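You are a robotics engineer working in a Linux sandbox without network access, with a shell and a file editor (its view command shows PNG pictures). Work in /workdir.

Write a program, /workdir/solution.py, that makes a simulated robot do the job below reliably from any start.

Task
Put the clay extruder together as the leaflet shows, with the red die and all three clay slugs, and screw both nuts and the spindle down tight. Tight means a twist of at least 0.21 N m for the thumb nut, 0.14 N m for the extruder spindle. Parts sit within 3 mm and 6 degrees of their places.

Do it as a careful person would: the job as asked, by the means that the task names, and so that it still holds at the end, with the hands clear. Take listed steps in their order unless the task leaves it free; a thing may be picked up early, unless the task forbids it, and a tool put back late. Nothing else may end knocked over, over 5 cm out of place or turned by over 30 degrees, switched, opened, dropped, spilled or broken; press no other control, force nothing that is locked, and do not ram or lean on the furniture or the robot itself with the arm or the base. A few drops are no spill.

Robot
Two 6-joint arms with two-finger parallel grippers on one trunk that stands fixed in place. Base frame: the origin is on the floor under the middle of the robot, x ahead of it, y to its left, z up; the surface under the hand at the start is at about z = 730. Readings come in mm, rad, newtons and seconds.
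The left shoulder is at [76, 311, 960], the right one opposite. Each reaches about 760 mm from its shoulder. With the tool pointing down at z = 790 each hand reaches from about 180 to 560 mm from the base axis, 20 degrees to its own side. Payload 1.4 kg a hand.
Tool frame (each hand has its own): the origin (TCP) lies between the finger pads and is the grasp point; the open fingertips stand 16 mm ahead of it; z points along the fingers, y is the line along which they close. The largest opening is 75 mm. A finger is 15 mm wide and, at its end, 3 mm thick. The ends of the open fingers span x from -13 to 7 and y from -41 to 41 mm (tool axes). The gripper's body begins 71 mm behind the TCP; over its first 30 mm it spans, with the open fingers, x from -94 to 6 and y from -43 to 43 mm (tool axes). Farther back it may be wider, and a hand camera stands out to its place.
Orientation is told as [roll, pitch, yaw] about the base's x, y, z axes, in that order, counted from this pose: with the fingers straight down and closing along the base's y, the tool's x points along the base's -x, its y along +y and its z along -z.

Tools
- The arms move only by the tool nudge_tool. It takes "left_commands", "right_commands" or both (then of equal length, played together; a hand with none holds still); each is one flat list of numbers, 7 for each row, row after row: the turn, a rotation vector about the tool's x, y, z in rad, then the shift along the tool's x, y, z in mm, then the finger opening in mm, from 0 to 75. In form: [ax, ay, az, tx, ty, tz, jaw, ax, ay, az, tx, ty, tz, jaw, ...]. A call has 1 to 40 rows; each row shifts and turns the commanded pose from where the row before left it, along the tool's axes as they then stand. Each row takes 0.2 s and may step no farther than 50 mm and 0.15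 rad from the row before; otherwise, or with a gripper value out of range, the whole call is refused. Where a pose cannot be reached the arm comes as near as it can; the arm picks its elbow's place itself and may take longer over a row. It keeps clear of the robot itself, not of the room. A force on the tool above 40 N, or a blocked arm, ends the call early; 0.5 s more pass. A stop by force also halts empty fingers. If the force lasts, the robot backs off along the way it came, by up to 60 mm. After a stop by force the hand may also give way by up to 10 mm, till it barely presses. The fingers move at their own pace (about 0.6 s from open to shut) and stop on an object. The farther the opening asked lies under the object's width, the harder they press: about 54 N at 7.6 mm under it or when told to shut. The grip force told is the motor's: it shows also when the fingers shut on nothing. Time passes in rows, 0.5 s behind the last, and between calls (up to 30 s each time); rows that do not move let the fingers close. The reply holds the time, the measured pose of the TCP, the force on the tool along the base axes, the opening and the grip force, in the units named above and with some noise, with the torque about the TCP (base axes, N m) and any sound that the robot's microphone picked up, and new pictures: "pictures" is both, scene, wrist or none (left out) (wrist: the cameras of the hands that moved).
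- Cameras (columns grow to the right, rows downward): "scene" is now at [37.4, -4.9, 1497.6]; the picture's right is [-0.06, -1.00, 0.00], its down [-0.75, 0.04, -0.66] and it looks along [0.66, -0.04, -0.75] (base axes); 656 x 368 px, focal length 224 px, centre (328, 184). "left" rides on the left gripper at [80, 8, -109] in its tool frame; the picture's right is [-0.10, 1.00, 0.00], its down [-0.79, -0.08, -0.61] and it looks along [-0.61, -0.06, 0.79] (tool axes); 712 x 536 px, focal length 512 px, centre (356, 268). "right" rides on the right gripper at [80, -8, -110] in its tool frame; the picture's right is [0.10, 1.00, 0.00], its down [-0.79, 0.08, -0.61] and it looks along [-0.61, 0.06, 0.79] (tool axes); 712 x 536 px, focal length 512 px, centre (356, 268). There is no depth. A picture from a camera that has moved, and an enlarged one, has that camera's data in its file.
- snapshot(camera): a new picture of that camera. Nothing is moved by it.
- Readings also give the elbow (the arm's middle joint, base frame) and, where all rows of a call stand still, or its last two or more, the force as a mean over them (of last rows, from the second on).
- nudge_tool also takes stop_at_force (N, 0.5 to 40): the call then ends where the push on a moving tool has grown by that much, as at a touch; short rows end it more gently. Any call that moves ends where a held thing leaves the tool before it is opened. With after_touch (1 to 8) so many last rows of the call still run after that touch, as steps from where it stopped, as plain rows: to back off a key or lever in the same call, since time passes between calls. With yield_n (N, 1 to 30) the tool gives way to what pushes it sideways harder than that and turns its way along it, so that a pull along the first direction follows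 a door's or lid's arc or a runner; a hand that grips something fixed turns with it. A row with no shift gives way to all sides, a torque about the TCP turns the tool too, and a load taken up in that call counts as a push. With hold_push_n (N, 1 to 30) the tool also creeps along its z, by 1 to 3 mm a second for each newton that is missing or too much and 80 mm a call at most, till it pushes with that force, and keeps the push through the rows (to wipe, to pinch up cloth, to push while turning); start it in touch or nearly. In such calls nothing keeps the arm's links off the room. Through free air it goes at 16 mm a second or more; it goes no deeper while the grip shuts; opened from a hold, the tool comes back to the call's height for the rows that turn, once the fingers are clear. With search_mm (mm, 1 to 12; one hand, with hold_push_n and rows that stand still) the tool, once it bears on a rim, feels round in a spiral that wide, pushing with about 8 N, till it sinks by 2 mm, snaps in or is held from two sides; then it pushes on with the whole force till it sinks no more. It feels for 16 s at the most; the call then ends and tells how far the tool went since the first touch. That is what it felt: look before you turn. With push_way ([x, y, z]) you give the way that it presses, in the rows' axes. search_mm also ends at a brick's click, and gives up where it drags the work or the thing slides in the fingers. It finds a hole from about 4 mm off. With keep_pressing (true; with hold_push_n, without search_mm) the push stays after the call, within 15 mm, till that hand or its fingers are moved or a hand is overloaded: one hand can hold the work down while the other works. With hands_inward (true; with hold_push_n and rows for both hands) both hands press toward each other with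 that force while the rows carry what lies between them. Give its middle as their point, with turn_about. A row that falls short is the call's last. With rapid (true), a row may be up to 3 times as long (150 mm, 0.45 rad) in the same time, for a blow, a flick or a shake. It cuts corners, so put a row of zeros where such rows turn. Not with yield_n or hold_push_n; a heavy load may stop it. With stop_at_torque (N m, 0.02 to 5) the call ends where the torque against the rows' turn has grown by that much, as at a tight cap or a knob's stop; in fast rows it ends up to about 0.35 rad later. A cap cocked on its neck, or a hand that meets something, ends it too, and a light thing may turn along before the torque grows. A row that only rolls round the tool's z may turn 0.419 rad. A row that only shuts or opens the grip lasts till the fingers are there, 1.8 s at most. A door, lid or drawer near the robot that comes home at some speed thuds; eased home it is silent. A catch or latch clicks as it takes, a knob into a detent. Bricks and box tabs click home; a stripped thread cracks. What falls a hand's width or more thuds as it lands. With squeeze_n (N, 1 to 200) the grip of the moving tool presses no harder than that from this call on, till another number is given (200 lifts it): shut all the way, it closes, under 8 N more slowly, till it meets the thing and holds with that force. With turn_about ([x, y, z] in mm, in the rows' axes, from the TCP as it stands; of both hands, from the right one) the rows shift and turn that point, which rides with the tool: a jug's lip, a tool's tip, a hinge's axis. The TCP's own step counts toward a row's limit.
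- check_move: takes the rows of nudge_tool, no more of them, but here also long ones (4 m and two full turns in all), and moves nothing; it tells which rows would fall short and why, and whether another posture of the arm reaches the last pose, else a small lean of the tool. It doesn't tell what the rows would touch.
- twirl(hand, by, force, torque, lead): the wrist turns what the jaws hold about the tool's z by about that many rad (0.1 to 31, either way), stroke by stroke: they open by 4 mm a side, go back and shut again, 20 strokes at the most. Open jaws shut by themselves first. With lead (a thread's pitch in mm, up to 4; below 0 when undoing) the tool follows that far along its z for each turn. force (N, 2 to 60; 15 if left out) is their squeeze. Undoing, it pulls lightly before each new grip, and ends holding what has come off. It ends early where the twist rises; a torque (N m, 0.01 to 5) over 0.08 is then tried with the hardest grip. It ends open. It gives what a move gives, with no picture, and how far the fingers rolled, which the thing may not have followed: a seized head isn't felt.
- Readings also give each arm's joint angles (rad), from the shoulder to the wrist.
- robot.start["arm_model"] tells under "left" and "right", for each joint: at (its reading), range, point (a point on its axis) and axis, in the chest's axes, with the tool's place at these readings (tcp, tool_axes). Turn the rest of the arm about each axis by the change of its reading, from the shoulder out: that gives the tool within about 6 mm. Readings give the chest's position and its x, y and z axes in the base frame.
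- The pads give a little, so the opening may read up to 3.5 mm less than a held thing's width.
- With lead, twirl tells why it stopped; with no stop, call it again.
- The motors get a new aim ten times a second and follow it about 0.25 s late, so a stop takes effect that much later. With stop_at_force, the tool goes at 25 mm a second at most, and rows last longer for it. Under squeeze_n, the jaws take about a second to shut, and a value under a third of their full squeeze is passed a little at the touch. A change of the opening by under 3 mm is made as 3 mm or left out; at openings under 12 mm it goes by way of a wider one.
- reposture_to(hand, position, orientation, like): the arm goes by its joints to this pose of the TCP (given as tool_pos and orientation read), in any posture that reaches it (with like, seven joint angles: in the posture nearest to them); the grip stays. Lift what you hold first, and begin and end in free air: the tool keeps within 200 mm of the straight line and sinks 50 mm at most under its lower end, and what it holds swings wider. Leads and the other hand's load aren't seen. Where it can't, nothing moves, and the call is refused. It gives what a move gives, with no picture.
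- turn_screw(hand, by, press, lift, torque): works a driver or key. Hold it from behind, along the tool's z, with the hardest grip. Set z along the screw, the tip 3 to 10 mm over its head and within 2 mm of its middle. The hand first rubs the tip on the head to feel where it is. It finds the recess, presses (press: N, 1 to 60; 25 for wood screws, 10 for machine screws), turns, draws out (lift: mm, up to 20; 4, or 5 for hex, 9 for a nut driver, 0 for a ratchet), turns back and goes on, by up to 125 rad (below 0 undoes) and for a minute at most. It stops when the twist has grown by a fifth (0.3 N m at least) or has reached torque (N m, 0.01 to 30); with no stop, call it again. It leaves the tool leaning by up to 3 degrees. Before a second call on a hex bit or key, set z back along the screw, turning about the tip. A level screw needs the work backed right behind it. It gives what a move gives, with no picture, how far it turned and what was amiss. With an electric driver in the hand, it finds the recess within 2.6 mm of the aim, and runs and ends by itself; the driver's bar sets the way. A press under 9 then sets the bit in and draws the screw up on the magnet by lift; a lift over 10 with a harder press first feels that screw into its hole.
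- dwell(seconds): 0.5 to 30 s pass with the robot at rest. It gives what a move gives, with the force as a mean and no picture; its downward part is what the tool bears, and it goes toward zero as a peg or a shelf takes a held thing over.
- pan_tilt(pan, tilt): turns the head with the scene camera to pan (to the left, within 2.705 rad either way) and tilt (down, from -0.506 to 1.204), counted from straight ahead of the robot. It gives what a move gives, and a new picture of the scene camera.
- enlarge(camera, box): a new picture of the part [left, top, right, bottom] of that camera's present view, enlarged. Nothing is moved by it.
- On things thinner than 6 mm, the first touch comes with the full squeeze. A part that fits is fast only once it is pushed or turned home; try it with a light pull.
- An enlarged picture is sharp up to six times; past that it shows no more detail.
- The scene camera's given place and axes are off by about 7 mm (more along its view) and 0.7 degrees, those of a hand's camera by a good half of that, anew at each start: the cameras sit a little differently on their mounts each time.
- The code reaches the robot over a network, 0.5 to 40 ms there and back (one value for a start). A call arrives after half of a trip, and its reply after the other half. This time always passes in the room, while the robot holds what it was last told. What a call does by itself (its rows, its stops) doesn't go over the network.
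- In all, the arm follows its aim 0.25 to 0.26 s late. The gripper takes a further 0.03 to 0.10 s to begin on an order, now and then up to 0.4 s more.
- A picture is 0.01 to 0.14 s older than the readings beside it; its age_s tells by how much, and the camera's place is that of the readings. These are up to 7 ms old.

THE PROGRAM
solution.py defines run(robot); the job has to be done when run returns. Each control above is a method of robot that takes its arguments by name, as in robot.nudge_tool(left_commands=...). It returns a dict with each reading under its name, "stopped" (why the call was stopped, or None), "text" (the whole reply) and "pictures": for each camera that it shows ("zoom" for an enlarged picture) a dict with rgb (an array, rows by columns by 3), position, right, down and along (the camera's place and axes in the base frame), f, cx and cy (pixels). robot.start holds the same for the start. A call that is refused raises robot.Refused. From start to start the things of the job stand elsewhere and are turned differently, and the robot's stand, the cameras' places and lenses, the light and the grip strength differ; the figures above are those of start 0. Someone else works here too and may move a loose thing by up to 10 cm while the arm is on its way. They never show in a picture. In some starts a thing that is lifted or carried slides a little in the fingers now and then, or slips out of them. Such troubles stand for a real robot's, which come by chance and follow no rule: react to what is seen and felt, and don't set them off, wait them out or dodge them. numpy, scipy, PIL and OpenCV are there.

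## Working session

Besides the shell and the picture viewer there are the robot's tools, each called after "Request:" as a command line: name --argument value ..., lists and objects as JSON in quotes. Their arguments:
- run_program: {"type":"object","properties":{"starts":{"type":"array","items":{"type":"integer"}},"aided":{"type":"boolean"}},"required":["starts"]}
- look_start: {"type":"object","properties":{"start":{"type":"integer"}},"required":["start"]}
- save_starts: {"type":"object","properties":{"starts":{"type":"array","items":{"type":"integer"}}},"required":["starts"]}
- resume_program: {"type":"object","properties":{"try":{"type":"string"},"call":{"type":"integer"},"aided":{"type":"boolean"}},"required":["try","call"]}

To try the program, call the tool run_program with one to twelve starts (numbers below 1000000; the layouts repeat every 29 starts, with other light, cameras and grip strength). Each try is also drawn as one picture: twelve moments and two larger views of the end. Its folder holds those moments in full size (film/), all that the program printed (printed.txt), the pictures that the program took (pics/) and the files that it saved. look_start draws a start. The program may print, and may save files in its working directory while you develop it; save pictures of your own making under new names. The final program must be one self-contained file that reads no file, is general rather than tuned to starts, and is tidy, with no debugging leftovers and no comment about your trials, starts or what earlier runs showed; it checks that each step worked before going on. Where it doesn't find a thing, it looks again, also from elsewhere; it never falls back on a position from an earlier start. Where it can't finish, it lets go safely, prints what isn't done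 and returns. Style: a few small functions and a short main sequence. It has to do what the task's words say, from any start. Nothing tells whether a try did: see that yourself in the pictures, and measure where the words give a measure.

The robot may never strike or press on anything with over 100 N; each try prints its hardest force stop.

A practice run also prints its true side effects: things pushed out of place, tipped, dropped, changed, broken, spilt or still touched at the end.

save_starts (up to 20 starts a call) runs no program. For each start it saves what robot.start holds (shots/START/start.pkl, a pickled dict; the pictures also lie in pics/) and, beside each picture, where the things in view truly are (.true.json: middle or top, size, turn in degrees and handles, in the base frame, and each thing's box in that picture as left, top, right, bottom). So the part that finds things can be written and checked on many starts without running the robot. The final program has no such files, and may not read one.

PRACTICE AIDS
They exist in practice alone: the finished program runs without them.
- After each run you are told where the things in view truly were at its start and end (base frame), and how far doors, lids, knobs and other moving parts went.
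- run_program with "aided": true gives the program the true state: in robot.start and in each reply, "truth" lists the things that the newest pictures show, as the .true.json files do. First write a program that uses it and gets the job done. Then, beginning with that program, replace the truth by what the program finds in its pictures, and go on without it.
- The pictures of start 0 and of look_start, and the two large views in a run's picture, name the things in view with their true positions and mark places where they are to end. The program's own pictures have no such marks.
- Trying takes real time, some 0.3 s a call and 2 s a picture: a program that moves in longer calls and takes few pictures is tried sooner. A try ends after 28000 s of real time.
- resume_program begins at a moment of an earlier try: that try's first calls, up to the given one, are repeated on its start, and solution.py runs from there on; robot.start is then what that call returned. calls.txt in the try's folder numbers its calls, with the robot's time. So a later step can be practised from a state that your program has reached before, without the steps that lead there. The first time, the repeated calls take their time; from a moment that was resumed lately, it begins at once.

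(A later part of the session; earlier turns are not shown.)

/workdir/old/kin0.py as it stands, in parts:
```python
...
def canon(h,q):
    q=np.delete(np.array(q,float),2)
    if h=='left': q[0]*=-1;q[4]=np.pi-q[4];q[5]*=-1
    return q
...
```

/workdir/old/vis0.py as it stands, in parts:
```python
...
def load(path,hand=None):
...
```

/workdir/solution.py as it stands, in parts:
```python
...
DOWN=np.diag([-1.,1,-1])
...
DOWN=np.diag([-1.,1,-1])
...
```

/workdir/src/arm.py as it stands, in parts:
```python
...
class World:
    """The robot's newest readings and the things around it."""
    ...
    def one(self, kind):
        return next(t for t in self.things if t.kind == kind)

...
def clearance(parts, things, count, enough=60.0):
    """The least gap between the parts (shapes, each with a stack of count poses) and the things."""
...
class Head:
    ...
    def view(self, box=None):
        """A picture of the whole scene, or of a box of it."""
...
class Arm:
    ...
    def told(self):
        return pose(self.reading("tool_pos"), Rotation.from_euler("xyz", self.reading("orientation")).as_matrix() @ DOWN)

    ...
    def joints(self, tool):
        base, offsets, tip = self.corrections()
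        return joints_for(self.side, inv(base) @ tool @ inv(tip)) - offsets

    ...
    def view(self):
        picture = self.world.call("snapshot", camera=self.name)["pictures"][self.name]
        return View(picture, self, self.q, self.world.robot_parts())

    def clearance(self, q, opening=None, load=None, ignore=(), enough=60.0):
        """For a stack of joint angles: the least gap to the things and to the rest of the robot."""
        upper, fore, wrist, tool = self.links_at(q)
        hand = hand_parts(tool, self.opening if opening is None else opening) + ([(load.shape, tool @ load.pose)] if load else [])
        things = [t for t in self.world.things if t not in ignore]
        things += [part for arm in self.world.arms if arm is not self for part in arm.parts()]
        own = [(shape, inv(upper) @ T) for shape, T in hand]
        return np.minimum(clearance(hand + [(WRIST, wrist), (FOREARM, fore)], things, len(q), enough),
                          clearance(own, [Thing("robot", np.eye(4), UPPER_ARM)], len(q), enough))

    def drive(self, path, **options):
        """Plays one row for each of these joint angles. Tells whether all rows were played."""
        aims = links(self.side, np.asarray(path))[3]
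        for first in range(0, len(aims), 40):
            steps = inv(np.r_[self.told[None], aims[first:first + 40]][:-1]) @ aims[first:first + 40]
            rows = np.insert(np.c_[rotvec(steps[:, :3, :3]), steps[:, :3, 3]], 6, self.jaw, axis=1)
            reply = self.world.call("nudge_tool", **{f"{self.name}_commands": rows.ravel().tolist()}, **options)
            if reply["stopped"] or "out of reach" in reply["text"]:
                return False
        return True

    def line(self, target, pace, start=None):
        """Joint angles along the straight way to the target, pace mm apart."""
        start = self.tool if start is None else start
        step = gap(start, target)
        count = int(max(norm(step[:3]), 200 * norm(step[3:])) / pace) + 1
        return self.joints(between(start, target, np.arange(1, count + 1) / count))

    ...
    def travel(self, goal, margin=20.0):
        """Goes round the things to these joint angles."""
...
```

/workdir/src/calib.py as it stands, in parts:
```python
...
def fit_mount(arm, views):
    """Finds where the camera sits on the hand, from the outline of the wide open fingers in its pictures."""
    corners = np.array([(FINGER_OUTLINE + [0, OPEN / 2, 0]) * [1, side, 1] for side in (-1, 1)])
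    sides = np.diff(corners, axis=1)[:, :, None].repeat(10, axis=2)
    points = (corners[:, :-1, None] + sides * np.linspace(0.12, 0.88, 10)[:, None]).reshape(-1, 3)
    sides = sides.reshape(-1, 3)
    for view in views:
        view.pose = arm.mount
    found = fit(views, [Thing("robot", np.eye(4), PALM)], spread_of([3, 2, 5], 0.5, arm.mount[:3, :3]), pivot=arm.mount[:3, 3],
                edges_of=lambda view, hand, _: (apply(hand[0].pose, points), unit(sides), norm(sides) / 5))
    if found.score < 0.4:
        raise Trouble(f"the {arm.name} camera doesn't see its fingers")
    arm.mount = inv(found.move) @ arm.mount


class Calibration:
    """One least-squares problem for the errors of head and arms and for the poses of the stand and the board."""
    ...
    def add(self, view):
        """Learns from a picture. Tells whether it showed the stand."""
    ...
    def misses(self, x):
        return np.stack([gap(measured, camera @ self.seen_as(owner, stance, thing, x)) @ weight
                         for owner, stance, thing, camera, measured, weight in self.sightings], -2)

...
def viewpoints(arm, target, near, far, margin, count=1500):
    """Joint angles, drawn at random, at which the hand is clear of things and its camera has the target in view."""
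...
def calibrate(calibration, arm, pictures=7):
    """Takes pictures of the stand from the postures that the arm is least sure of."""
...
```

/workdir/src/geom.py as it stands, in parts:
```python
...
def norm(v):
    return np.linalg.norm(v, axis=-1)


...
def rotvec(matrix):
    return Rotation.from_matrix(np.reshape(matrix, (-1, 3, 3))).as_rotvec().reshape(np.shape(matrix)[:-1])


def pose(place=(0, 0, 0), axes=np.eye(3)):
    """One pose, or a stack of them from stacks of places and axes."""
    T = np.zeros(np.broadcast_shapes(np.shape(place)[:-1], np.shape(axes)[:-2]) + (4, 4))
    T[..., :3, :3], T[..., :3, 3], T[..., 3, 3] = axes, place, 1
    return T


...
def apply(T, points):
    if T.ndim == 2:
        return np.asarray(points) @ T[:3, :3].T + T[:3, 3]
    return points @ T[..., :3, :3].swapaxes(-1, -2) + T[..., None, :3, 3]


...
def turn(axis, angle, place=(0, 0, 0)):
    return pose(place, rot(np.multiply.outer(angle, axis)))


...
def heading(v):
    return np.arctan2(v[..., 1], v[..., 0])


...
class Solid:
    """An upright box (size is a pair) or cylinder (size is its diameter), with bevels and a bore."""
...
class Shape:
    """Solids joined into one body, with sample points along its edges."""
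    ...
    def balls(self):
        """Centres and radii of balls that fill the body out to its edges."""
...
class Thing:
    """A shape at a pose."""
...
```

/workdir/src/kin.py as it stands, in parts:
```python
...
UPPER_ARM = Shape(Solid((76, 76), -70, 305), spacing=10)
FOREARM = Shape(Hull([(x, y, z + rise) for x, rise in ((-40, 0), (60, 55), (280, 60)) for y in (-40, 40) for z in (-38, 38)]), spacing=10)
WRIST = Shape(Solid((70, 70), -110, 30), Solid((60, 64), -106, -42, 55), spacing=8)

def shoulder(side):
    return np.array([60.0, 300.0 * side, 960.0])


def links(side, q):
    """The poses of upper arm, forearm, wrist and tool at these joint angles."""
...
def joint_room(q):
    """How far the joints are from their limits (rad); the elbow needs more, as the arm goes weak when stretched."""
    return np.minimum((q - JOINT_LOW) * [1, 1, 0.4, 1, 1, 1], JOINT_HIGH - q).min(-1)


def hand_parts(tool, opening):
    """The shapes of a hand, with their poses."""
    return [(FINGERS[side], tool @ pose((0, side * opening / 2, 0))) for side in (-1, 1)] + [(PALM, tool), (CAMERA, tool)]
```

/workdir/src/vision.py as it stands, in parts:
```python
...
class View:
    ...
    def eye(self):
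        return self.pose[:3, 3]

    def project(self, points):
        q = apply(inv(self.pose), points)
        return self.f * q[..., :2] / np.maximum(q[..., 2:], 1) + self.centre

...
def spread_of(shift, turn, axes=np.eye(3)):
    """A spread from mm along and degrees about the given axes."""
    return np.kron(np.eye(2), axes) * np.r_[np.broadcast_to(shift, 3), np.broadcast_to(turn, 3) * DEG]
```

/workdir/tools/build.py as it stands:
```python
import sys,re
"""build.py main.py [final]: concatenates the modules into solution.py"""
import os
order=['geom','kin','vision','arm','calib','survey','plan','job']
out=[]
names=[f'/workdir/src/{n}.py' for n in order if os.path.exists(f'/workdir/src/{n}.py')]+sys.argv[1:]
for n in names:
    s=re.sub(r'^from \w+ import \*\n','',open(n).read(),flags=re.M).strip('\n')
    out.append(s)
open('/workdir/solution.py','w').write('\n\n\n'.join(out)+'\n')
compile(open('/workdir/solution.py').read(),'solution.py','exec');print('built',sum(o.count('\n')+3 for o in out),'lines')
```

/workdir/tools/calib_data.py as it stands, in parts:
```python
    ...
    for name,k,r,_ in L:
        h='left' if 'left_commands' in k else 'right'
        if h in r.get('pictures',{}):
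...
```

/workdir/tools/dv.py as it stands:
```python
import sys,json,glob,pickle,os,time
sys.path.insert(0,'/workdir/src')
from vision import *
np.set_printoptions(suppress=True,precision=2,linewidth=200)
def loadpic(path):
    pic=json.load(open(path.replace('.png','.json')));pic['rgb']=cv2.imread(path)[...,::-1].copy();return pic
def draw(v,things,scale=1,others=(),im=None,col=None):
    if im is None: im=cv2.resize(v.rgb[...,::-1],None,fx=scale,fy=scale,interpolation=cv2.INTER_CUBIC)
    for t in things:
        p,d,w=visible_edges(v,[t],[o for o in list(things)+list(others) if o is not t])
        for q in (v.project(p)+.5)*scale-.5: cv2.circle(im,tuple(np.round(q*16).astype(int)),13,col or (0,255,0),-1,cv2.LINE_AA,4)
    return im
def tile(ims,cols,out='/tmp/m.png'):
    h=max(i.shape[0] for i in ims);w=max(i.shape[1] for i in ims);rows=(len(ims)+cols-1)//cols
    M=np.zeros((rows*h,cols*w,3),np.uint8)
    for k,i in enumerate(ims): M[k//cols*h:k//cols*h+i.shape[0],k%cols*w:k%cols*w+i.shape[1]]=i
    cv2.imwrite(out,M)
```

```bash
mkdir -p /workdir/dev && cd /workdir && cat > dev/common.py <<'E'
from calib import *
import pickle, time, traceback
np.set_printoptions(suppress=True, precision=2, linewidth=200)
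LOG = []
LOGF = open('log.txt', 'w') if __name__ != 'common' else None
def log(*a):
    print(*a, file=LOGF, flush=True)
class Proxy:
    def __init__(s, robot): s._r = robot; s.start = robot.start; s.Refused = robot.Refused; s.n = 0; s.truth = robot.start.get('truth')
    def __getattr__(s, name):
        def f(**k):
            t = time.time(); r = getattr(s._r, name)(**k); s.n += 1
            LOG.append((name, k, {a: (b if a != 'pictures' else {c: {x: y for x, y in p.items() if x != 'rgb'} for c, p in b.items()}) for a, b in r.items()}))
            if r.get('truth'): s.truth = r['truth']
            h = 'left' if 'left_commands' in k or k.get('hand') == 'left' or k.get('camera') == 'left' else 'right'
            o = {a: (len(b) // 7 if 'commands' in a else b) for a, b in k.items()}
            extra = r['text'].split('clock')[0].strip().replace('\n', ' | ')[:400]
            log(f"#{s.n} {name} {o} t={r.get('clock')} {r.get(h+'_tool_pos')} F{r.get(h+'_wrist_force')} M{r.get(h+'_wrist_torque')} o={r.get(h+'_opening')} g={r.get(h+'_finger_force')} {r.get('stopped')} {extra} [{time.time()-t:.1f}s]")
            return r
        return f
def truth_things(truth):
    out = []
    for t in truth:
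        k = t['name'].split()[-1]
        if k not in SHAPES: continue
        T = turn(Z, t['yaw'] * DEG, t['centre']) @ pose((0, 0, -t['size'][2] / 2))
        th = Thing(k, T); th.tilt = t['tilt']; out.append(th)
        if k == 'board': out.append(Thing('holder', T @ pose((287, -37, 12))))
    return out
def truth_world(w):
    w.things = truth_things(w.robot.truth) + [Thing('table', pose((600, 0, 700)), Shape(Solid((800, 1400), 0, 30), spacing=200))]
    b = w.one('board').pose[:3, 3]
    w.things.append(Thing('leaflet', pose(b + [330, -100, 0]), Shape(Solid((260, 460), 0, 270), spacing=100)))
def mk(p, yaw=0, pitch=0, roll=0):
    return turn(Z, yaw * DEG, p) @ turn(Y, -pitch * DEG) @ turn(X, roll * DEG) @ pose(axes=DOWN)
def park(arm): arm.travel(arm.joints(mk([200, 440 * arm.side, 960], 30 * arm.side)))
def show(T): return f"{T[:3,3]} z{T[:3,2]/DEG} yaw {heading(T[:3,0])/DEG:.1f}"
def run(robot):
    p = Proxy(robot)
    try: main(p)
    except Exception: traceback.print_exc(); print(traceback.format_exc()[-1500:])
    pickle.dump(LOG, open('log.pkl', 'wb'))
def setup(robot, arms=(0, 1)):
    w = World(robot)
    for a in w.arms: park(a)
    v = w.head.view(); truth_world(w)
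    cal = Calibration(w)
    for th in cal.anchors: cal.anchors[th] = (cal.anchors[th][0], spread_of([.3, .3, .1], [.05, .05, .3]))
    c = v.project(w.one('stand').middle)
    log(cal.add(w.head.view([c[0] - 90, c[1] - 50, c[0] + 90, c[1] + 50])))
    for i in arms:
        t = time.process_time(); calibrate(cal, w.arms[i]); park(w.arms[i])
        log('cal', time.process_time() - t, w.arms[i].errors, norm(cal.misses(cal.x)))
    pickle.dump(([a.errors for a in w.arms], [a.mount for a in w.arms], w.head.errors), open('cal.pkl', 'wb'))
    return w
E
cat > dev/exp1.py <<'E'
def main(robot):
    w = setup(robot)
    st = w.one('stand')
    for a in w.arms:
        for q in viewpoints(a, st.middle, 200, 400, 25)[:3]:
            a.travel(q); v = a.view()
            f = fit([v], [st], spread_of(3, 1)); print(a.name, round(f.score, 2), gap(st.pose @ pose((0,0,100)), f.move @ st.pose @ pose((0,0,100))) / [1,1,1,DEG,DEG,DEG])
        park(a)
E
python tools/build.py dev/common.py dev/exp1.py
```

```text
built 874 lines
```

Request:
run_program --starts '[14]' --aided true

```text
start 14: the program ran to its end; ended at 7 s after 3 calls; force stops 0; side effects: none; picture: runs/008_start14/film.png
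truly, at the start (base frame, mm): extruder stand middle [420.0, -85.0, 834.0], turned -90.0 degrees; extruder die middle [432.0, 291.0, 737.0], turned -74.0 degrees; extruder barrel middle [385.0, 126.0, 784.0], turned -90.0 degrees; clay slug middle [542.0, 26.0, 748.0], turned 113.0 degrees; clay slug middle [473.0, 53.0, 753.0], turned -116.0 degrees; clay slug middle [335.0, 9.0, 753.0], turned -3.0 degrees; extruder piston middle [521.0, -68.0, 753.0], turned 17.0 degrees; extruder yoke middle [536.0, -307.0, 751.0], turned -35.0 degrees; thumb nut middle [541.0, -150.0, 744.0], turned 74.0 degrees; thumb nut middle [294.0, -83.0, 745.0], turned -90.0 degrees; extruder spindle middle [295.0, -342.0, 751.0], turned 169.0 degrees; extruder die middle [344.0, 208.0, 749.0], turned -90.0 degrees; extruder board middle [420.0, -85.0, 753.0], turned -90.0 degrees; extruder die middle [496.0, 208.0, 749.0], turned -90.0 degrees; leaflet middle [740.0, -178.0, 863.0], turned -91.0 degrees
truly, at the end (base frame, mm): extruder stand middle [420.0, -85.0, 834.0], turned -90.0 degrees; extruder die middle [432.0, 291.0, 737.0], turned -74.0 degrees; extruder barrel middle [385.0, 126.0, 784.0], turned -90.0 degrees; clay slug middle [542.0, 26.0, 748.0], turned 113.0 degrees; clay slug middle [473.0, 53.0, 753.0], turned -116.0 degrees; clay slug middle [335.0, 9.0, 753.0], turned -3.0 degrees; extruder piston middle [521.0, -68.0, 753.0], turned 17.0 degrees; extruder yoke middle [536.0, -307.0, 751.0], turned -35.0 degrees; thumb nut middle [541.0, -150.0, 744.0], turned 74.0 degrees; thumb nut middle [294.0, -83.0, 745.0], turned -90.0 degrees; extruder spindle middle [295.0, -342.0, 751.0], turned 169.0 degrees; extruder die middle [344.0, 208.0, 749.0], turned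 -90.0 degrees; extruder die middle [496.0, 208.0, 749.0], turned -90.0 degrees
Traceback (most recent call last):
  File "solution.py", line 847, in run
    try: main(p)
         ~~~~^^^
  File "solution.py", line 866, in main
    w = setup(robot)
  File "solution.py", line 853, in setup
    v = w.head.view(); truth_world(w)
                       ~~~~~~~~~~~^^^
  File "solution.py", line 839, in truth_world
    b = w.one('board').pose[:3, 3]
        ~~~~~^^^^^^^^^
  File "solution.py", line 518, in one
    return next(t for t in self.things if t.kind == kind)
StopIteration
Traceback (most recent call last):
  File "solution.py", line 847, in run
    try: main(p)
         ~~~~^^^
  File "solution.py", line 866, in main
    w = setup(robot)
  File "solution.py", line 853, in setup
    v = w.head.view(); truth_world(w)
                       ~~~~~~~~~~~^^^
  File "solution.py", line 839, in truth_world
    b = w.one('board').pose[:3, 3]
        ~~~~~^^^^^^^^^
  File "solution.py", line 518, in one
    return next(t for t in self.things if t.kind == kind)
StopIteration
```

```bash
cd /workdir && python - <<'E'
s=open('dev/common.py').read()
s=s.replace("w.things = truth_things(w.robot.truth) + [","w.things = truth_things(w.robot.truth + [t for t in w.robot.start['truth'] if not any(t['name'] == u['name'] and norm(np.subtract(t['centre'], u['centre'])) < 9 for u in w.robot.truth)]) + [")
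s=s.replace("except Exception: traceback.print_exc(); print(traceback.format_exc()[-1500:])","except Exception: print(traceback.format_exc()[-900:])")
open('dev/common.py','w').write(s)
E
python tools/build.py dev/common.py dev/exp1.py; cat runs/008_start14/log.txt
```

```text
built 874 lines
#1 nudge_tool {'left_commands': 17} t=4.0 [198.6, 439.0, 959.6] F[0.2, 0.1, -0.3] M[0.02, -0.02, 0.01] o=75.0 g=0.0 None  [4.4s]
#2 nudge_tool {'right_commands': 11} t=6.7 [200.5, -440.1, 962.5] F[-1.4, 0.7, -0.5] M[-0.01, 0.03, -0.02] o=75.0 g=0.1 None  [3.0s]
#3 snapshot {'camera': 'scene'} t=None None FNone MNone o=None g=None None taken [1.2s]
```

Request:
run_program --starts '[14]' --aided true

```text
start 14: the program ran to its end; ended at 17 s after 9 calls; force stops 0; side effects: none; picture: runs/009_start14/film.png
truly, at the start (base frame, mm): extruder stand middle [420.0, -85.0, 834.0], turned -90.0 degrees; extruder die middle [432.0, 291.0, 737.0], turned -74.0 degrees; extruder barrel middle [385.0, 126.0, 784.0], turned -90.0 degrees; clay slug middle [542.0, 26.0, 748.0], turned 113.0 degrees; clay slug middle [473.0, 53.0, 753.0], turned -116.0 degrees; clay slug middle [335.0, 9.0, 753.0], turned -3.0 degrees; extruder piston middle [521.0, -68.0, 753.0], turned 17.0 degrees; extruder yoke middle [536.0, -307.0, 751.0], turned -35.0 degrees; thumb nut middle [541.0, -150.0, 744.0], turned 74.0 degrees; thumb nut middle [294.0, -83.0, 745.0], turned -90.0 degrees; extruder spindle middle [295.0, -342.0, 751.0], turned 169.0 degrees; extruder die middle [344.0, 208.0, 749.0], turned -90.0 degrees; extruder board middle [420.0, -85.0, 753.0], turned -90.0 degrees; extruder die middle [496.0, 208.0, 749.0], turned -90.0 degrees; leaflet middle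 [740.0, -178.0, 863.0], turned -91.0 degrees
truly, at the end (base frame, mm): extruder stand middle [420.0, -85.0, 834.0], turned -90.0 degrees; extruder barrel middle [385.0, 126.0, 784.0], turned -90.0 degrees; clay slug middle [542.0, 26.0, 748.0], turned 113.0 degrees; clay slug middle [473.0, 53.0, 753.0], turned -116.0 degrees; clay slug middle [335.0, 9.0, 753.0], turned -3.0 degrees; extruder piston middle [521.0, -68.0, 753.0], turned 17.0 degrees; extruder yoke middle [536.0, -307.0, 751.0], turned -35.0 degrees; thumb nut middle [541.0, -150.0, 744.0], turned 74.0 degrees; thumb nut middle [294.0, -83.0, 745.0], turned -90.0 degrees; extruder spindle middle [295.0, -342.0, 751.0], turned 169.0 degrees; extruder board middle [420.0, -85.0, 753.0], turned -90.0 degrees; extruder die middle [496.0, 208.0, 749.0], turned -90.0 degrees
Traceback (most recent call last):
  File "solution.py", line 847, in run
    try: main(p)
         ~~~~^^^
  File "solution.py", line 866, in main
    w = setup(robot)
  File "solution.py", line 859, in setup
    t = time.process_time(); calibrate(cal, w.arms[i]); park(w.arms[i])
                             ~~~~~~~~~^^^^^^^^^^^^^^^^
  File "solution.py", line 798, in calibrate
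    arm.travel(choices.pop(np.argmax(worth)), margin=40)
    ~~~~~~~~~~^^^^^^^^^^^^^^^^^^^^^^^^^^^^^^^^^^^^^^^^^^
  File "solution.py", line 695, in travel
    raise Trouble("the arm was stopped on its way")
<run_path>.Trouble: the arm was stopped on its way
```

```bash
cd /workdir && cat runs/009_start14/log.txt; python - <<'E'
import pickle,sys
sys.path.insert(0,'src');sys.path.insert(0,'old')
import kin0,numpy as np
np.set_printoptions(suppress=True,precision=2,linewidth=200)
L=pickle.load(open('runs/009_start14/log.pkl','rb'))
print(L[-1][2]['text']);print(np.reshape(L[-1][1]['left_commands'],(-1,7)))
for l in L:
    if 'left_joint angles' in l[2]: print(kin0.canon('left',l[2]['left_joint angles']))
E
```

```text
#1 nudge_tool {'left_commands': 17} t=4.0 [198.4, 439.0, 960.0] F[1.1, 0.7, 0.3] M[0.02, 0.0, 0.02] o=75.0 g=0.0 None  [4.4s]
#2 nudge_tool {'right_commands': 11} t=6.7 [200.4, -440.0, 962.4] F[-1.0, 1.4, -1.1] M[0.02, -0.03, 0.05] o=75.0 g=0.0 None  [3.1s]
#3 snapshot {'camera': 'scene'} t=None None FNone MNone o=None g=None None taken [1.1s]
#4 enlarge {'camera': 'scene', 'box': [245, 124, 425, 224]} t=None None FNone MNone o=None g=None None 3.64 times; it has an f, cx and cy of its own [0.6s]
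True
#5 nudge_tool {'left_commands': 18} t=11.4 [400.5, 139.6, 933.9] F[-0.3, -0.6, 0.6] M[-0.04, 0.03, 0.01] o=75.0 g=0.2 None  [5.0s]
#6 snapshot {'camera': 'left'} t=None None FNone MNone o=None g=None None taken [1.0s]
#7 nudge_tool {'left_commands': 5} t=13.1 [364.5, 96.0, 926.7] F[-1.1, 1.0, -1.0] M[-0.03, 0.0, -0.02] o=75.0 g=0.0 None  [1.9s]
#8 snapshot {'camera': 'left'} t=None None FNone MNone o=None g=None None taken [1.2s]
#9 nudge_tool {'left_commands': 17} t=17.4 [231.9, -1.1, 822.9] F[0.1, 2.0, 3.0] M[0.01, 0.33, 0.01] o=75.0 g=0.2 None  [5.8s]
clock: 17.4
left_tool_pos: [231.9, -1.1, 822.9]
left_orientation: [0.348, -0.55, -0.326]
left_wrist_force: [0.1, 2.0, 3.0]
left_wrist_torque: [0.01, 0.33, 0.01]
left_opening: 75.0
left_finger_force: 0.2
left_joint angles: [1.253, 0.496, 0.0, 1.897, 0.719, 2.211, 1.016]
left_elbow: [105.0, 162.0, 1192.1]
left hand out of reach, approached as far as the arm can: row 12 (row 12: the arm would meet the robot's body; short by 9.0 mm and 0.07 rad)
right_tool_pos: [200.6, -440.0, 962.4]
right_orientation: [-0.002, 0.0, -0.522]
right_wrist_force: [-0.1, -1.3, 0.3]
right_wrist_torque: [0.0, 0.0, 0.02]
right_opening: 75.0
right_finger_force: 0.0
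right_joint angles: [-0.735, -0.115, 0.0, 2.002, 1.253, 1.573, -0.213]
right_elbow: [51.9, -292.9, 1222.1]
left joints allow a turn about the tool's z of: [0.349, 0.0]
chest position: [-0.0, -0.0, 959.9]
chest axes: [[1.0, 0.0, 0.0], [0.0, 1.0, 0.0], [0.0, 0.0, 1.0]]
head pan, tilt: [-0.138, 1.045]
[[ -0.04   0.06  -0.08   2.98 -14.82  13.1   75.  ]
 [ -0.05   0.05  -0.07   3.46 -15.    11.96  75.  ]
 [ -0.06   0.04  -0.07   4.06 -15.09  10.79  75.  ]
 [ -0.07   0.03  -0.07   4.77 -15.07   9.56  75.  ]
 [ -0.07   0.01  -0.07   5.53 -14.92   8.3   75.  ]
 [ -0.07  -0.    -0.06   6.3  -14.61   6.98  75.  ]
 [ -0.07  -0.02  -0.06   7.04 -14.15   5.6   75.  ]
 [ -0.06  -0.03  -0.06   7.69 -13.56   4.18  75.  ]
 [ -0.06  -0.05  -0.06   8.22 -12.85   2.69  75.  ]
 [ -0.05  -0.06  -0.06   8.59 -12.07   1.13  75.  ]
 [ -0.04  -0.07  -0.06   8.78 -11.25  -0.48  75.  ]
 [ -0.02  -0.08  -0.06   8.77 -10.44  -2.16  75.  ]
 [ -0.01  -0.08  -0.06   8.56  -9.7   -3.89  75.  ]
 [  0.01  -0.09  -0.07   8.16  -9.06  -5.67  75.  ]
 [  0.02  -0.09  -0.07   7.59  -8.58  -7.49  75.  ]
 [  0.04  -0.09  -0.07   6.88  -8.31  -9.33  75.  ]
 [  0.    -0.     0.     0.     0.     0.    75.  ]]
[ 0.74 -0.12  2.02  1.24  1.57  0.21]
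[ 0.74 -0.12  2.02  1.25  1.57  0.21]
[-0.29  0.08  2.01  0.55  2.12  0.92]
[-0.52  0.22  1.8   0.79  1.84  0.46]
[-1.25  0.5   1.9   0.72  0.93 -1.02]
```

```bash
cd /workdir && cat > dev/exp2.py <<'E'
def main(robot):
    w = World(robot); L, R = w.arms
    park(R); L.travel(L.joints(mk([330, 250, 1000], 0, 20)))
    out = []
    for i in range(700):
        while True:
            T = mk(w.rng.uniform([120, -150, 750], [450, 550, 1080]), w.rng.uniform(-180, 180), w.rng.uniform(-30, 100), w.rng.normal() * 20)
            q = L.joints(T)
            if joint_room(q) > 0.03: break
        path = np.linspace(L.q, q, 41)[1:]
        aims = links(1, path)[3]; steps = inv(np.r_[L.told[None], aims][:-1]) @ aims
        rows = np.insert(np.c_[rotvec(steps[:, :3, :3]), steps[:, :3, 3]], 6, 75, axis=1)
        r = robot._r.check_move(left_commands=rows.ravel().tolist())
        out.append((path, r['text']))
    pickle.dump(out, open('probe.pkl', 'wb'))
E
python tools/build.py dev/common.py dev/exp2.py
```

```text
built 881 lines
```

Request:
run_program --starts '[14]'

```text
start 14: the program ran to its end; ended at 8 s after 702 calls; force stops 0; side effects: none; picture: runs/010_start14/film.png
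truly, at the start (base frame, mm): extruder stand middle [420.0, -85.0, 834.0], turned -90.0 degrees; extruder die middle [432.0, 291.0, 737.0], turned -74.0 degrees; extruder barrel middle [385.0, 126.0, 784.0], turned -90.0 degrees; clay slug middle [542.0, 26.0, 748.0], turned 113.0 degrees; clay slug middle [473.0, 53.0, 753.0], turned -116.0 degrees; clay slug middle [335.0, 9.0, 753.0], turned -3.0 degrees; extruder piston middle [521.0, -68.0, 753.0], turned 17.0 degrees; extruder yoke middle [536.0, -307.0, 751.0], turned -35.0 degrees; thumb nut middle [541.0, -150.0, 744.0], turned 74.0 degrees; thumb nut middle [294.0, -83.0, 745.0], turned -90.0 degrees; extruder spindle middle [295.0, -342.0, 751.0], turned 169.0 degrees; extruder die middle [344.0, 208.0, 749.0], turned -90.0 degrees; extruder board middle [420.0, -85.0, 753.0], turned -90.0 degrees; extruder die middle [496.0, 208.0, 749.0], turned -90.0 degrees; leaflet middle [740.0, -178.0, 863.0], turned -91.0 degrees
truly, at the end (base frame, mm): extruder stand middle [420.0, -85.0, 834.0], turned -90.0 degrees; extruder die middle [432.0, 291.0, 737.0], turned -74.0 degrees; extruder barrel middle [385.0, 126.0, 784.0], turned -90.0 degrees; clay slug middle [542.0, 26.0, 748.0], turned 113.0 degrees; clay slug middle [473.0, 53.0, 753.0], turned -116.0 degrees; clay slug middle [335.0, 9.0, 753.0], turned -3.0 degrees; extruder piston middle [521.0, -68.0, 753.0], turned 17.0 degrees; extruder yoke middle [536.0, -307.0, 751.0], turned -35.0 degrees; thumb nut middle [541.0, -150.0, 744.0], turned 74.0 degrees; thumb nut middle [294.0, -83.0, 745.0], turned -90.0 degrees; extruder spindle middle [295.0, -342.0, 751.0], turned 169.0 degrees; extruder die middle [344.0, 208.0, 749.0], turned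 -90.0 degrees; extruder die middle [496.0, 208.0, 749.0], turned -90.0 degrees; extruder board middle [420.0, -85.0, 753.0], turned -90.0 degrees
```

```bash
cd /workdir && cat > /tmp/t.py <<'E'
import sys,re,pickle,collections;sys.path.insert(0,'src')
from arm import *
np.set_printoptions(suppress=True,precision=2,linewidth=200)
D=pickle.load(open('runs/010_start14/probe.pkl','rb'))
c=collections.Counter(re.sub(r'[\d.]+','#',t)[:150] for p,t in D)
for k,v in c.most_common(8): print(v,k)
E
python /tmp/t.py
```

```text
608 every row is in reach
10 left hand would fall short: row #, #, #, #, # (row #: the arm would meet the robot's body; short by # mm and # rad; no clear posture reaches the last 
10 left hand would fall short: row # (row #: the arm would meet the robot's body; short by # mm and # rad; no clear posture reaches the last pose from he
9 left hand would fall short: row #, #, #, #, #, #, #, # (row #: the arm would meet the robot's body; short by # mm and # rad; no clear posture reaches 
8 left hand would fall short: row #, #, #, #, #, #, #, #, #, # (row #: the arm would meet the robot's body; short by # mm and # rad; no clear posture re
7 left hand would fall short: row #, #, #, # (row #: the arm would meet the robot's body; short by # mm and # rad; no clear posture reaches the last pos
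7 left hand would fall short: row #, #, #, #, #, # (row #: the arm would meet the robot's body; short by # mm and # rad; no clear posture reaches the la
6 left hand would fall short: row #, # (row #: the arm would meet the robot's body; short by # mm and # rad; no clear posture reaches the last pose from
```

```bash
cd /workdir && cat > /tmp/t.py <<'E'
import sys,re,pickle,collections;sys.path.insert(0,'tools')
from dv import *
from arm import *
import matplotlib
D=pickle.load(open('runs/010_start14/probe.pkl','rb'))
E
cat > /tmp/t.py <<'E'
import sys,re,pickle,collections;sys.path.insert(0,'tools')
from dv import *
from arm import *
D=pickle.load(open('runs/010_start14/probe.pkl','rb'))
print(collections.Counter(re.search(r'\(row \d+: ([^;]*)',t).group(1) for p,t in D if 'short' in t))
ok=[];bad=[]
for p,t in D:
    if 'short' in t:
        k=int(re.search(r'row (\d+)',t).group(1))-1;bad.append(p[k]);ok+=list(p[:k:2])
    else: ok+=list(p[1::2])
ok=np.array(ok);bad=np.array(bad)
def own(q):
    u,f,w,t=links(1,q)
    return clearance([(s,inv(u)@T) for s,T in hand_parts(t,75)],[Thing('r',np.eye(4),UPPER_ARM)],len(q),100)
ob=own(bad);print(np.sort(ob).round());oo=own(ok);print(np.percentile(oo,[0,.1,1,5]))
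def pts(q):
    t=links(1,q)[3];return np.concatenate([apply(T,s.balls[0][::6]) for s,T in hand_parts(t,75)],1)
Po=pts(ok).reshape(-1,3)
im=np.full((900,1500,3),255,np.uint8)
for k,(lo,hi) in enumerate(((700,800),(800,900),(900,1000),(1000,1200))):
    s=(Po[:,2]>lo)&(Po[:,2]<hi)&(Po[:,0]<330)&(Po[:,0]>0)&(abs(Po[:,1]-200)<440)
    im[(650-Po[s,1]).astype(int),(Po[s,0]+k*370).astype(int)]=(200,200,200)
    t=links(1,bad)[3];C=apply(t,[[86,0,-118]])[:,0]
    for c,o,T in zip(C,ob,t):
        if lo<c[2]<hi:
            a=(int(c[0]+k*370),int(650-c[1]));cv2.circle(im,a,3,(0,0,255) if o>20 else (255,0,0),-1);cv2.line(im,a,(int(T[0,3]+k*370),int(650-T[1,3])),(0,150,0))
    for y in(-100,0,100,300): cv2.line(im,(k*370,650-y),(k*370+30,650-y),(0,0,0))
    for x in(0,100,200): cv2.line(im,(k*370+x,0),(k*370+x,900),(120,120,120))
cv2.imwrite('/tmp/m.png',im)
pickle.dump((ok,bad),open('/tmp/okbad.pkl','wb'))
E
python /tmp/t.py
```

```text
Counter({"the arm would meet the robot's body": 92})
[-22 -19 -18 -18 -17 -16 -15 -13 -11 -11 -11 -11  -8  -7  -7  -6  -6  -6  -5  -5  -2  -1   0   0   0   2   9  18  19  26  27  29  29  32  33  35  43  57  57  59  60  61  62  64  71  71  79  81  89
  89  90  91  91  91  95 100 100 100 100 100 100 100 100 100 100 100 100 100 100 100 100 100 100 100 100 100 100 100 100 100 100 100 100 100 100 100 100 100 100 100 100 100]
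[-25. -14.   9.  50.]
```

View /tmp/m.png

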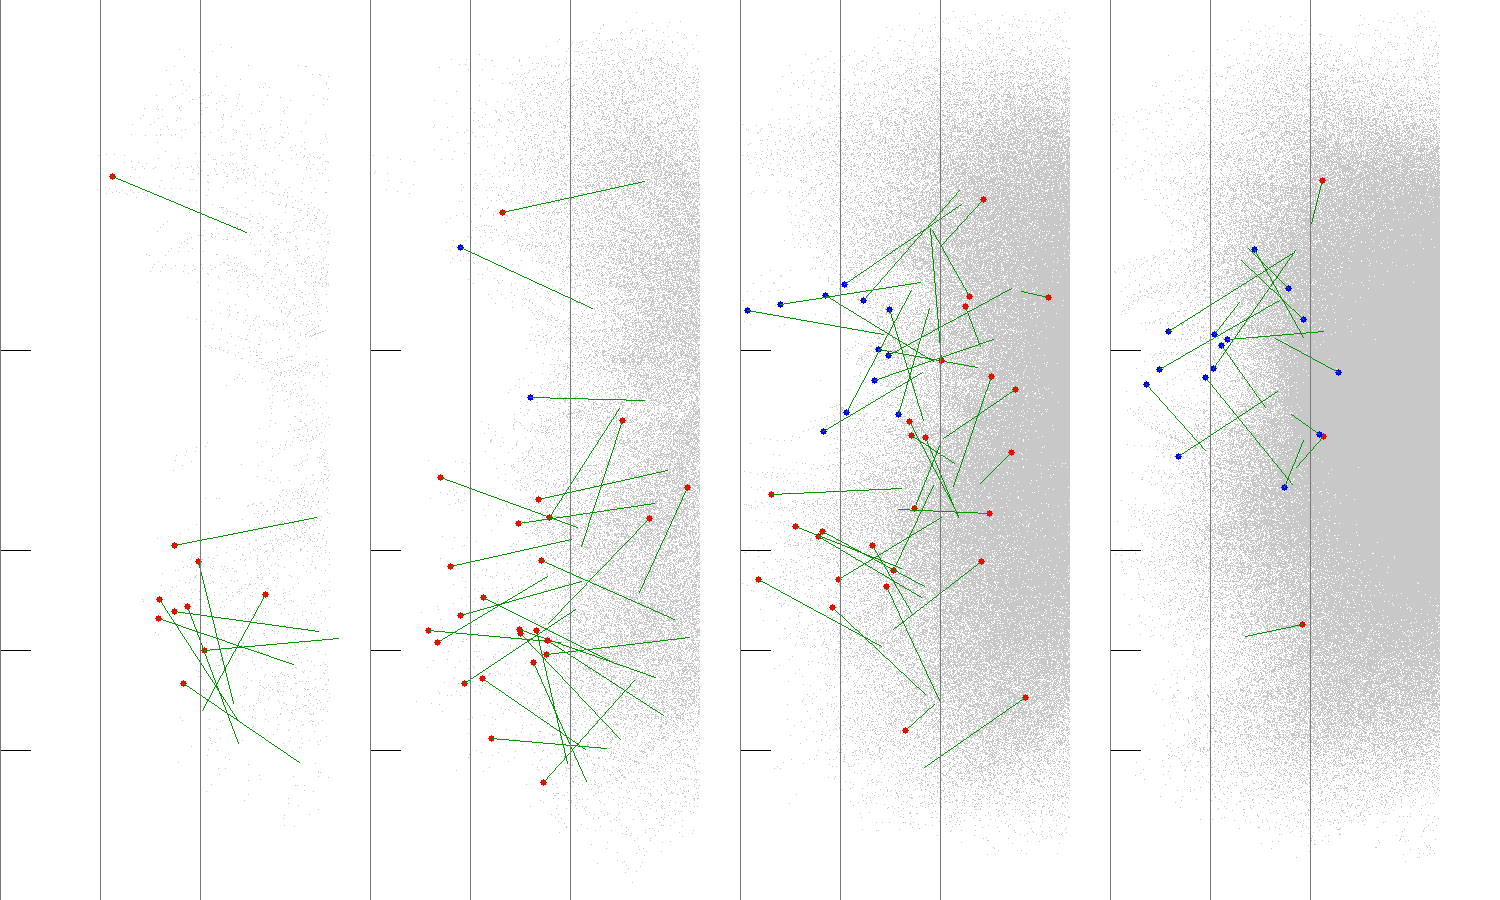

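```bash
cd /workdir && cat > /tmp/t.py <<'E'
import sys,re,pickle,collections;sys.path.insert(0,'tools')
from dv import *
from arm import *
ok,bad=pickle.load(open('/tmp/okbad.pkl','rb'));ok=ok[::3]
def cl(q,th):
    u,f,w,t=links(1,q);H=hand_parts(t,75)
    a=clearance([(s,inv(u)@T) for s,T in H+[(WRIST,w)]],[Thing('r',np.eye(4),UPPER_ARM)],len(q),100)
    return np.minimum(a,clearance(H+[(WRIST,w),(FOREARM,f)],th,len(q),100))
for x0,y0,z0,r in((150,130,1000,130),(130,150,1000,140),(130,130,1050,140),(110,130,1000,130),(150,150,1050,150)):
    th=[Thing('r',np.eye(4),Shape(Solid((2*x0,2*y0),600,z0),Solid(r,600,1000,60,300),spacing=100))]
    b=cl(bad,th);o=cl(ok,th);print(x0,y0,z0,r,np.sort(b)[-14:].round(),(o<0).mean(),(o<20).mean())
for q in bad[np.argsort(b)[-8:]]: print(q,links(1,q)[3][:3,3],links(1,q)[3][:3,2])
E
python /tmp/t.py
```

```text
150 130 1000 130 [ 9 10 10 14 16 19 20 26 29 33 53 60 61 65] 0.04191353960939214 0.08207153829273645
130 150 1000 140 [19 20 22 23 26 29 30 30 31 32 48 56 60 61] 0.031160851437349132 0.06758832565284179
130 130 1050 140 [17 18 19 22 23 26 28 29 30 32 48 56 60 61] 0.03796357252578451 0.07570770243581304
110 130 1000 130 [33 34 36 37 40 42 43 49 50 50 53 60 61 65] 0.021944261575597982 0.047619047619047616
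150 150 1050 150 [ 3  6  8  8 10 10 15 22 27 29 44 52 55 59] 0.06034671933289445 0.10906298003072197
[ 0.04  0.02  2.45  0.95  1.16 -0.82] [189.14 341.13 847.36] [-0.26  0.39 -0.88]
[-0.58 -0.11  2.69  0.58  1.17  1.13] [240.99 303.72 835.65] [ 0.2   0.34 -0.92]
[ 0.18 -0.14  2.57  0.84  1.22  1.59] [201.61 426.38 862.2 ] [-0.18  0.32 -0.93]
[ 0.44 -0.22  2.51  0.81  1.03 -1.02] [190.88 421.32 863.55] [-0.2   0.47 -0.86]
[ 1.14  0.36  2.78 -0.08  2.6   1.5 ] [246.5  417.15 764.61] [ 0.79 -0.33 -0.52]
[ 1.01 -0.18  2.72 -0.04  2.26  0.44] [274.98 468.72 856.94] [ 0.79  0.05 -0.61]
[ 0.78  0.1   2.63  0.44  2.04 -1.69] [281.54 358.96 819.14] [ 0.3  -0.34 -0.89]
[ 0.92  0.04  2.3   1.    1.56 -0.91] [192.63 419.7  866.78] [-0.13 -0.14 -0.98]
```

```bash
cd /workdir && cat > /tmp/t2.py <<'E'
exec(open('/tmp/t.py').read().split('for x0')[0])
for x0,y0,z0,r,zr in((160,150,1020,200,1000),(160,150,1020,240,1000),(160,150,1020,280,980),(160,300,1020,260,1000),(170,400,1000,100,1000)):
    th=[Thing('r',np.eye(4),Shape(Solid((2*x0,2*y0),600,z0),Solid(r,600,zr,60,300),spacing=100))]
    b=cl(bad,th);o=cl(ok,th);print(x0,y0,z0,r,np.sort(b)[-14:].round(),(o<0).mean(),(o<20).mean())
for q in bad[np.argsort(b)[-5:]]: print(q,links(1,q)[3][:3,3],links(1,q)[3][:3,2])
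E
python /tmp/t2.py
```

```text
160 150 1020 200 [-7 -6 -6 -5  0  0  0  2  7 17 20 27 30 34] 0.07219662058371736 0.12574061882817644
160 150 1020 240 [-8 -7 -7 -6 -6 -5 -4 -2  0  0  1  7 10 14] 0.08646039060785604 0.15777924072854949
160 150 1020 280 [-10  -9  -9  -9  -8  -7  -7  -6  -6  -5  -5  -5   0   0] 0.09699363616414308 0.16897081413210446
160 300 1020 260 [-9 -8 -8 -7 -7 -7 -6 -6 -6 -2  0  0  0  4] 0.10577134079438227 0.1902567478604345
170 400 1000 100 [-10  -9  -9  -9  -8  -8  -7  -6  -5  -5  -4  -3   1   5] 0.0945797673908273 0.17072635505815228
[-0.09 -0.35  2.39  1.02  1.39  0.06] [213.02 318.13 911.19] [ 0.09  0.17 -0.98]
[ 0.78  0.1   2.63  0.44  2.04 -1.69] [281.54 358.96 819.14] [ 0.3  -0.34 -0.89]
[ 1.14  0.36  2.78 -0.08  2.6   1.5 ] [246.5  417.15 764.61] [ 0.79 -0.33 -0.52]
[ 0.92  0.04  2.3   1.    1.56 -0.91] [192.63 419.7  866.78] [-0.13 -0.14 -0.98]
[ 1.01 -0.18  2.72 -0.04  2.26  0.44] [274.98 468.72 856.94] [ 0.79  0.05 -0.61]
```

```bash
cd /workdir && python - <<'E'
s=open('src/kin.py').read()
s=s.replace('''

def shoulder(side):''','''TRUNK = Thing("robot", np.eye(4), Shape(Solid((330, 840), 600, 1000), spacing=100))


def shoulder(side):''')
open('src/kin.py','w').write(s)
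s=open('src/arm.py').read()
s=s.replace("things = [t for t in self.world.things if t not in ignore]\n","things = [TRUNK] + [t for t in self.world.things if t not in ignore]\n")
open('src/arm.py','w').write(s)
s=open('dev/common.py').read()
s=s.replace("mk([200, 440 * arm.side, 960], 30 * arm.side)","mk([270, 450 * arm.side, 1000], 35 * arm.side)")
s=s.replace("extra = r['text'].split('clock')[0].strip().replace('\\n', ' | ')[:400]","extra = ' | '.join(l for l in r['text'].split('\\n') if not l.startswith(('clock','left_','right_','chest','head pan','truth')) and 'joints allow' not in l)[:400]")
open('dev/common.py','w').write(s)
E
python tools/build.py dev/common.py dev/exp1.py
```

```text
built 875 lines
```

Request:
run_program --starts '[14]' --aided true

```text
start 14: the program ran to its end; ended at 86 s after 48 calls; force stops 0; side effects: none; picture: runs/011_start14/film.png
truly, at the start (base frame, mm): extruder stand middle [420.0, -85.0, 834.0], turned -90.0 degrees; extruder die middle [432.0, 291.0, 737.0], turned -74.0 degrees; extruder barrel middle [385.0, 126.0, 784.0], turned -90.0 degrees; clay slug middle [542.0, 26.0, 748.0], turned 113.0 degrees; clay slug middle [473.0, 53.0, 753.0], turned -116.0 degrees; clay slug middle [335.0, 9.0, 753.0], turned -3.0 degrees; extruder piston middle [521.0, -68.0, 753.0], turned 17.0 degrees; extruder yoke middle [536.0, -307.0, 751.0], turned -35.0 degrees; thumb nut middle [541.0, -150.0, 744.0], turned 74.0 degrees; thumb nut middle [294.0, -83.0, 745.0], turned -90.0 degrees; extruder spindle middle [295.0, -342.0, 751.0], turned 169.0 degrees; extruder die middle [344.0, 208.0, 749.0], turned -90.0 degrees; extruder board middle [420.0, -85.0, 753.0], turned -90.0 degrees; extruder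 die middle [496.0, 208.0, 749.0], turned -90.0 degrees; leaflet middle [740.0, -178.0, 863.0], turned -91.0 degrees
truly, at the end (base frame, mm): extruder stand middle [420.0, -85.0, 834.0], turned -90.0 degrees; extruder die middle [432.0, 291.0, 737.0], turned -74.0 degrees; extruder barrel middle [385.0, 126.0, 784.0], turned -90.0 degrees; clay slug middle [542.0, 26.0, 748.0], turned 113.0 degrees; clay slug middle [473.0, 53.0, 753.0], turned -116.0 degrees; clay slug middle [335.0, 9.0, 753.0], turned -3.0 degrees; extruder piston middle [521.0, -68.0, 753.0], turned 17.0 degrees; extruder yoke middle [536.0, -307.0, 751.0], turned -35.0 degrees; thumb nut middle [541.0, -150.0, 744.0], turned 74.0 degrees; thumb nut middle [294.0, -83.0, 745.0], turned -90.0 degrees; extruder spindle middle [295.0, -342.0, 751.0], turned 169.0 degrees; extruder die middle [344.0, 208.0, 749.0], turned -90.0 degrees; extruder die middle [496.0, 208.0, 749.0], turned -90.0 degrees
left 0.79 [-0.18  0.57  2.49  0.04  0.06  0.  ]
left 0.78 [-1.02  0.31  1.54 -0.14 -0.07 -0.14]
left 0.78 [ 0.26  0.97  1.35 -0.06 -0.18 -0.09]
right 0.76 [ 0.3   0.28  1.75 -0.18 -0.05 -0.2 ]
right 0.81 [ 1.77  0.87  0.58  0.03 -0.27 -0.29]
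right 0.79 [ 0.52 -0.34  1.33  0.01 -0.17 -0.32]
```

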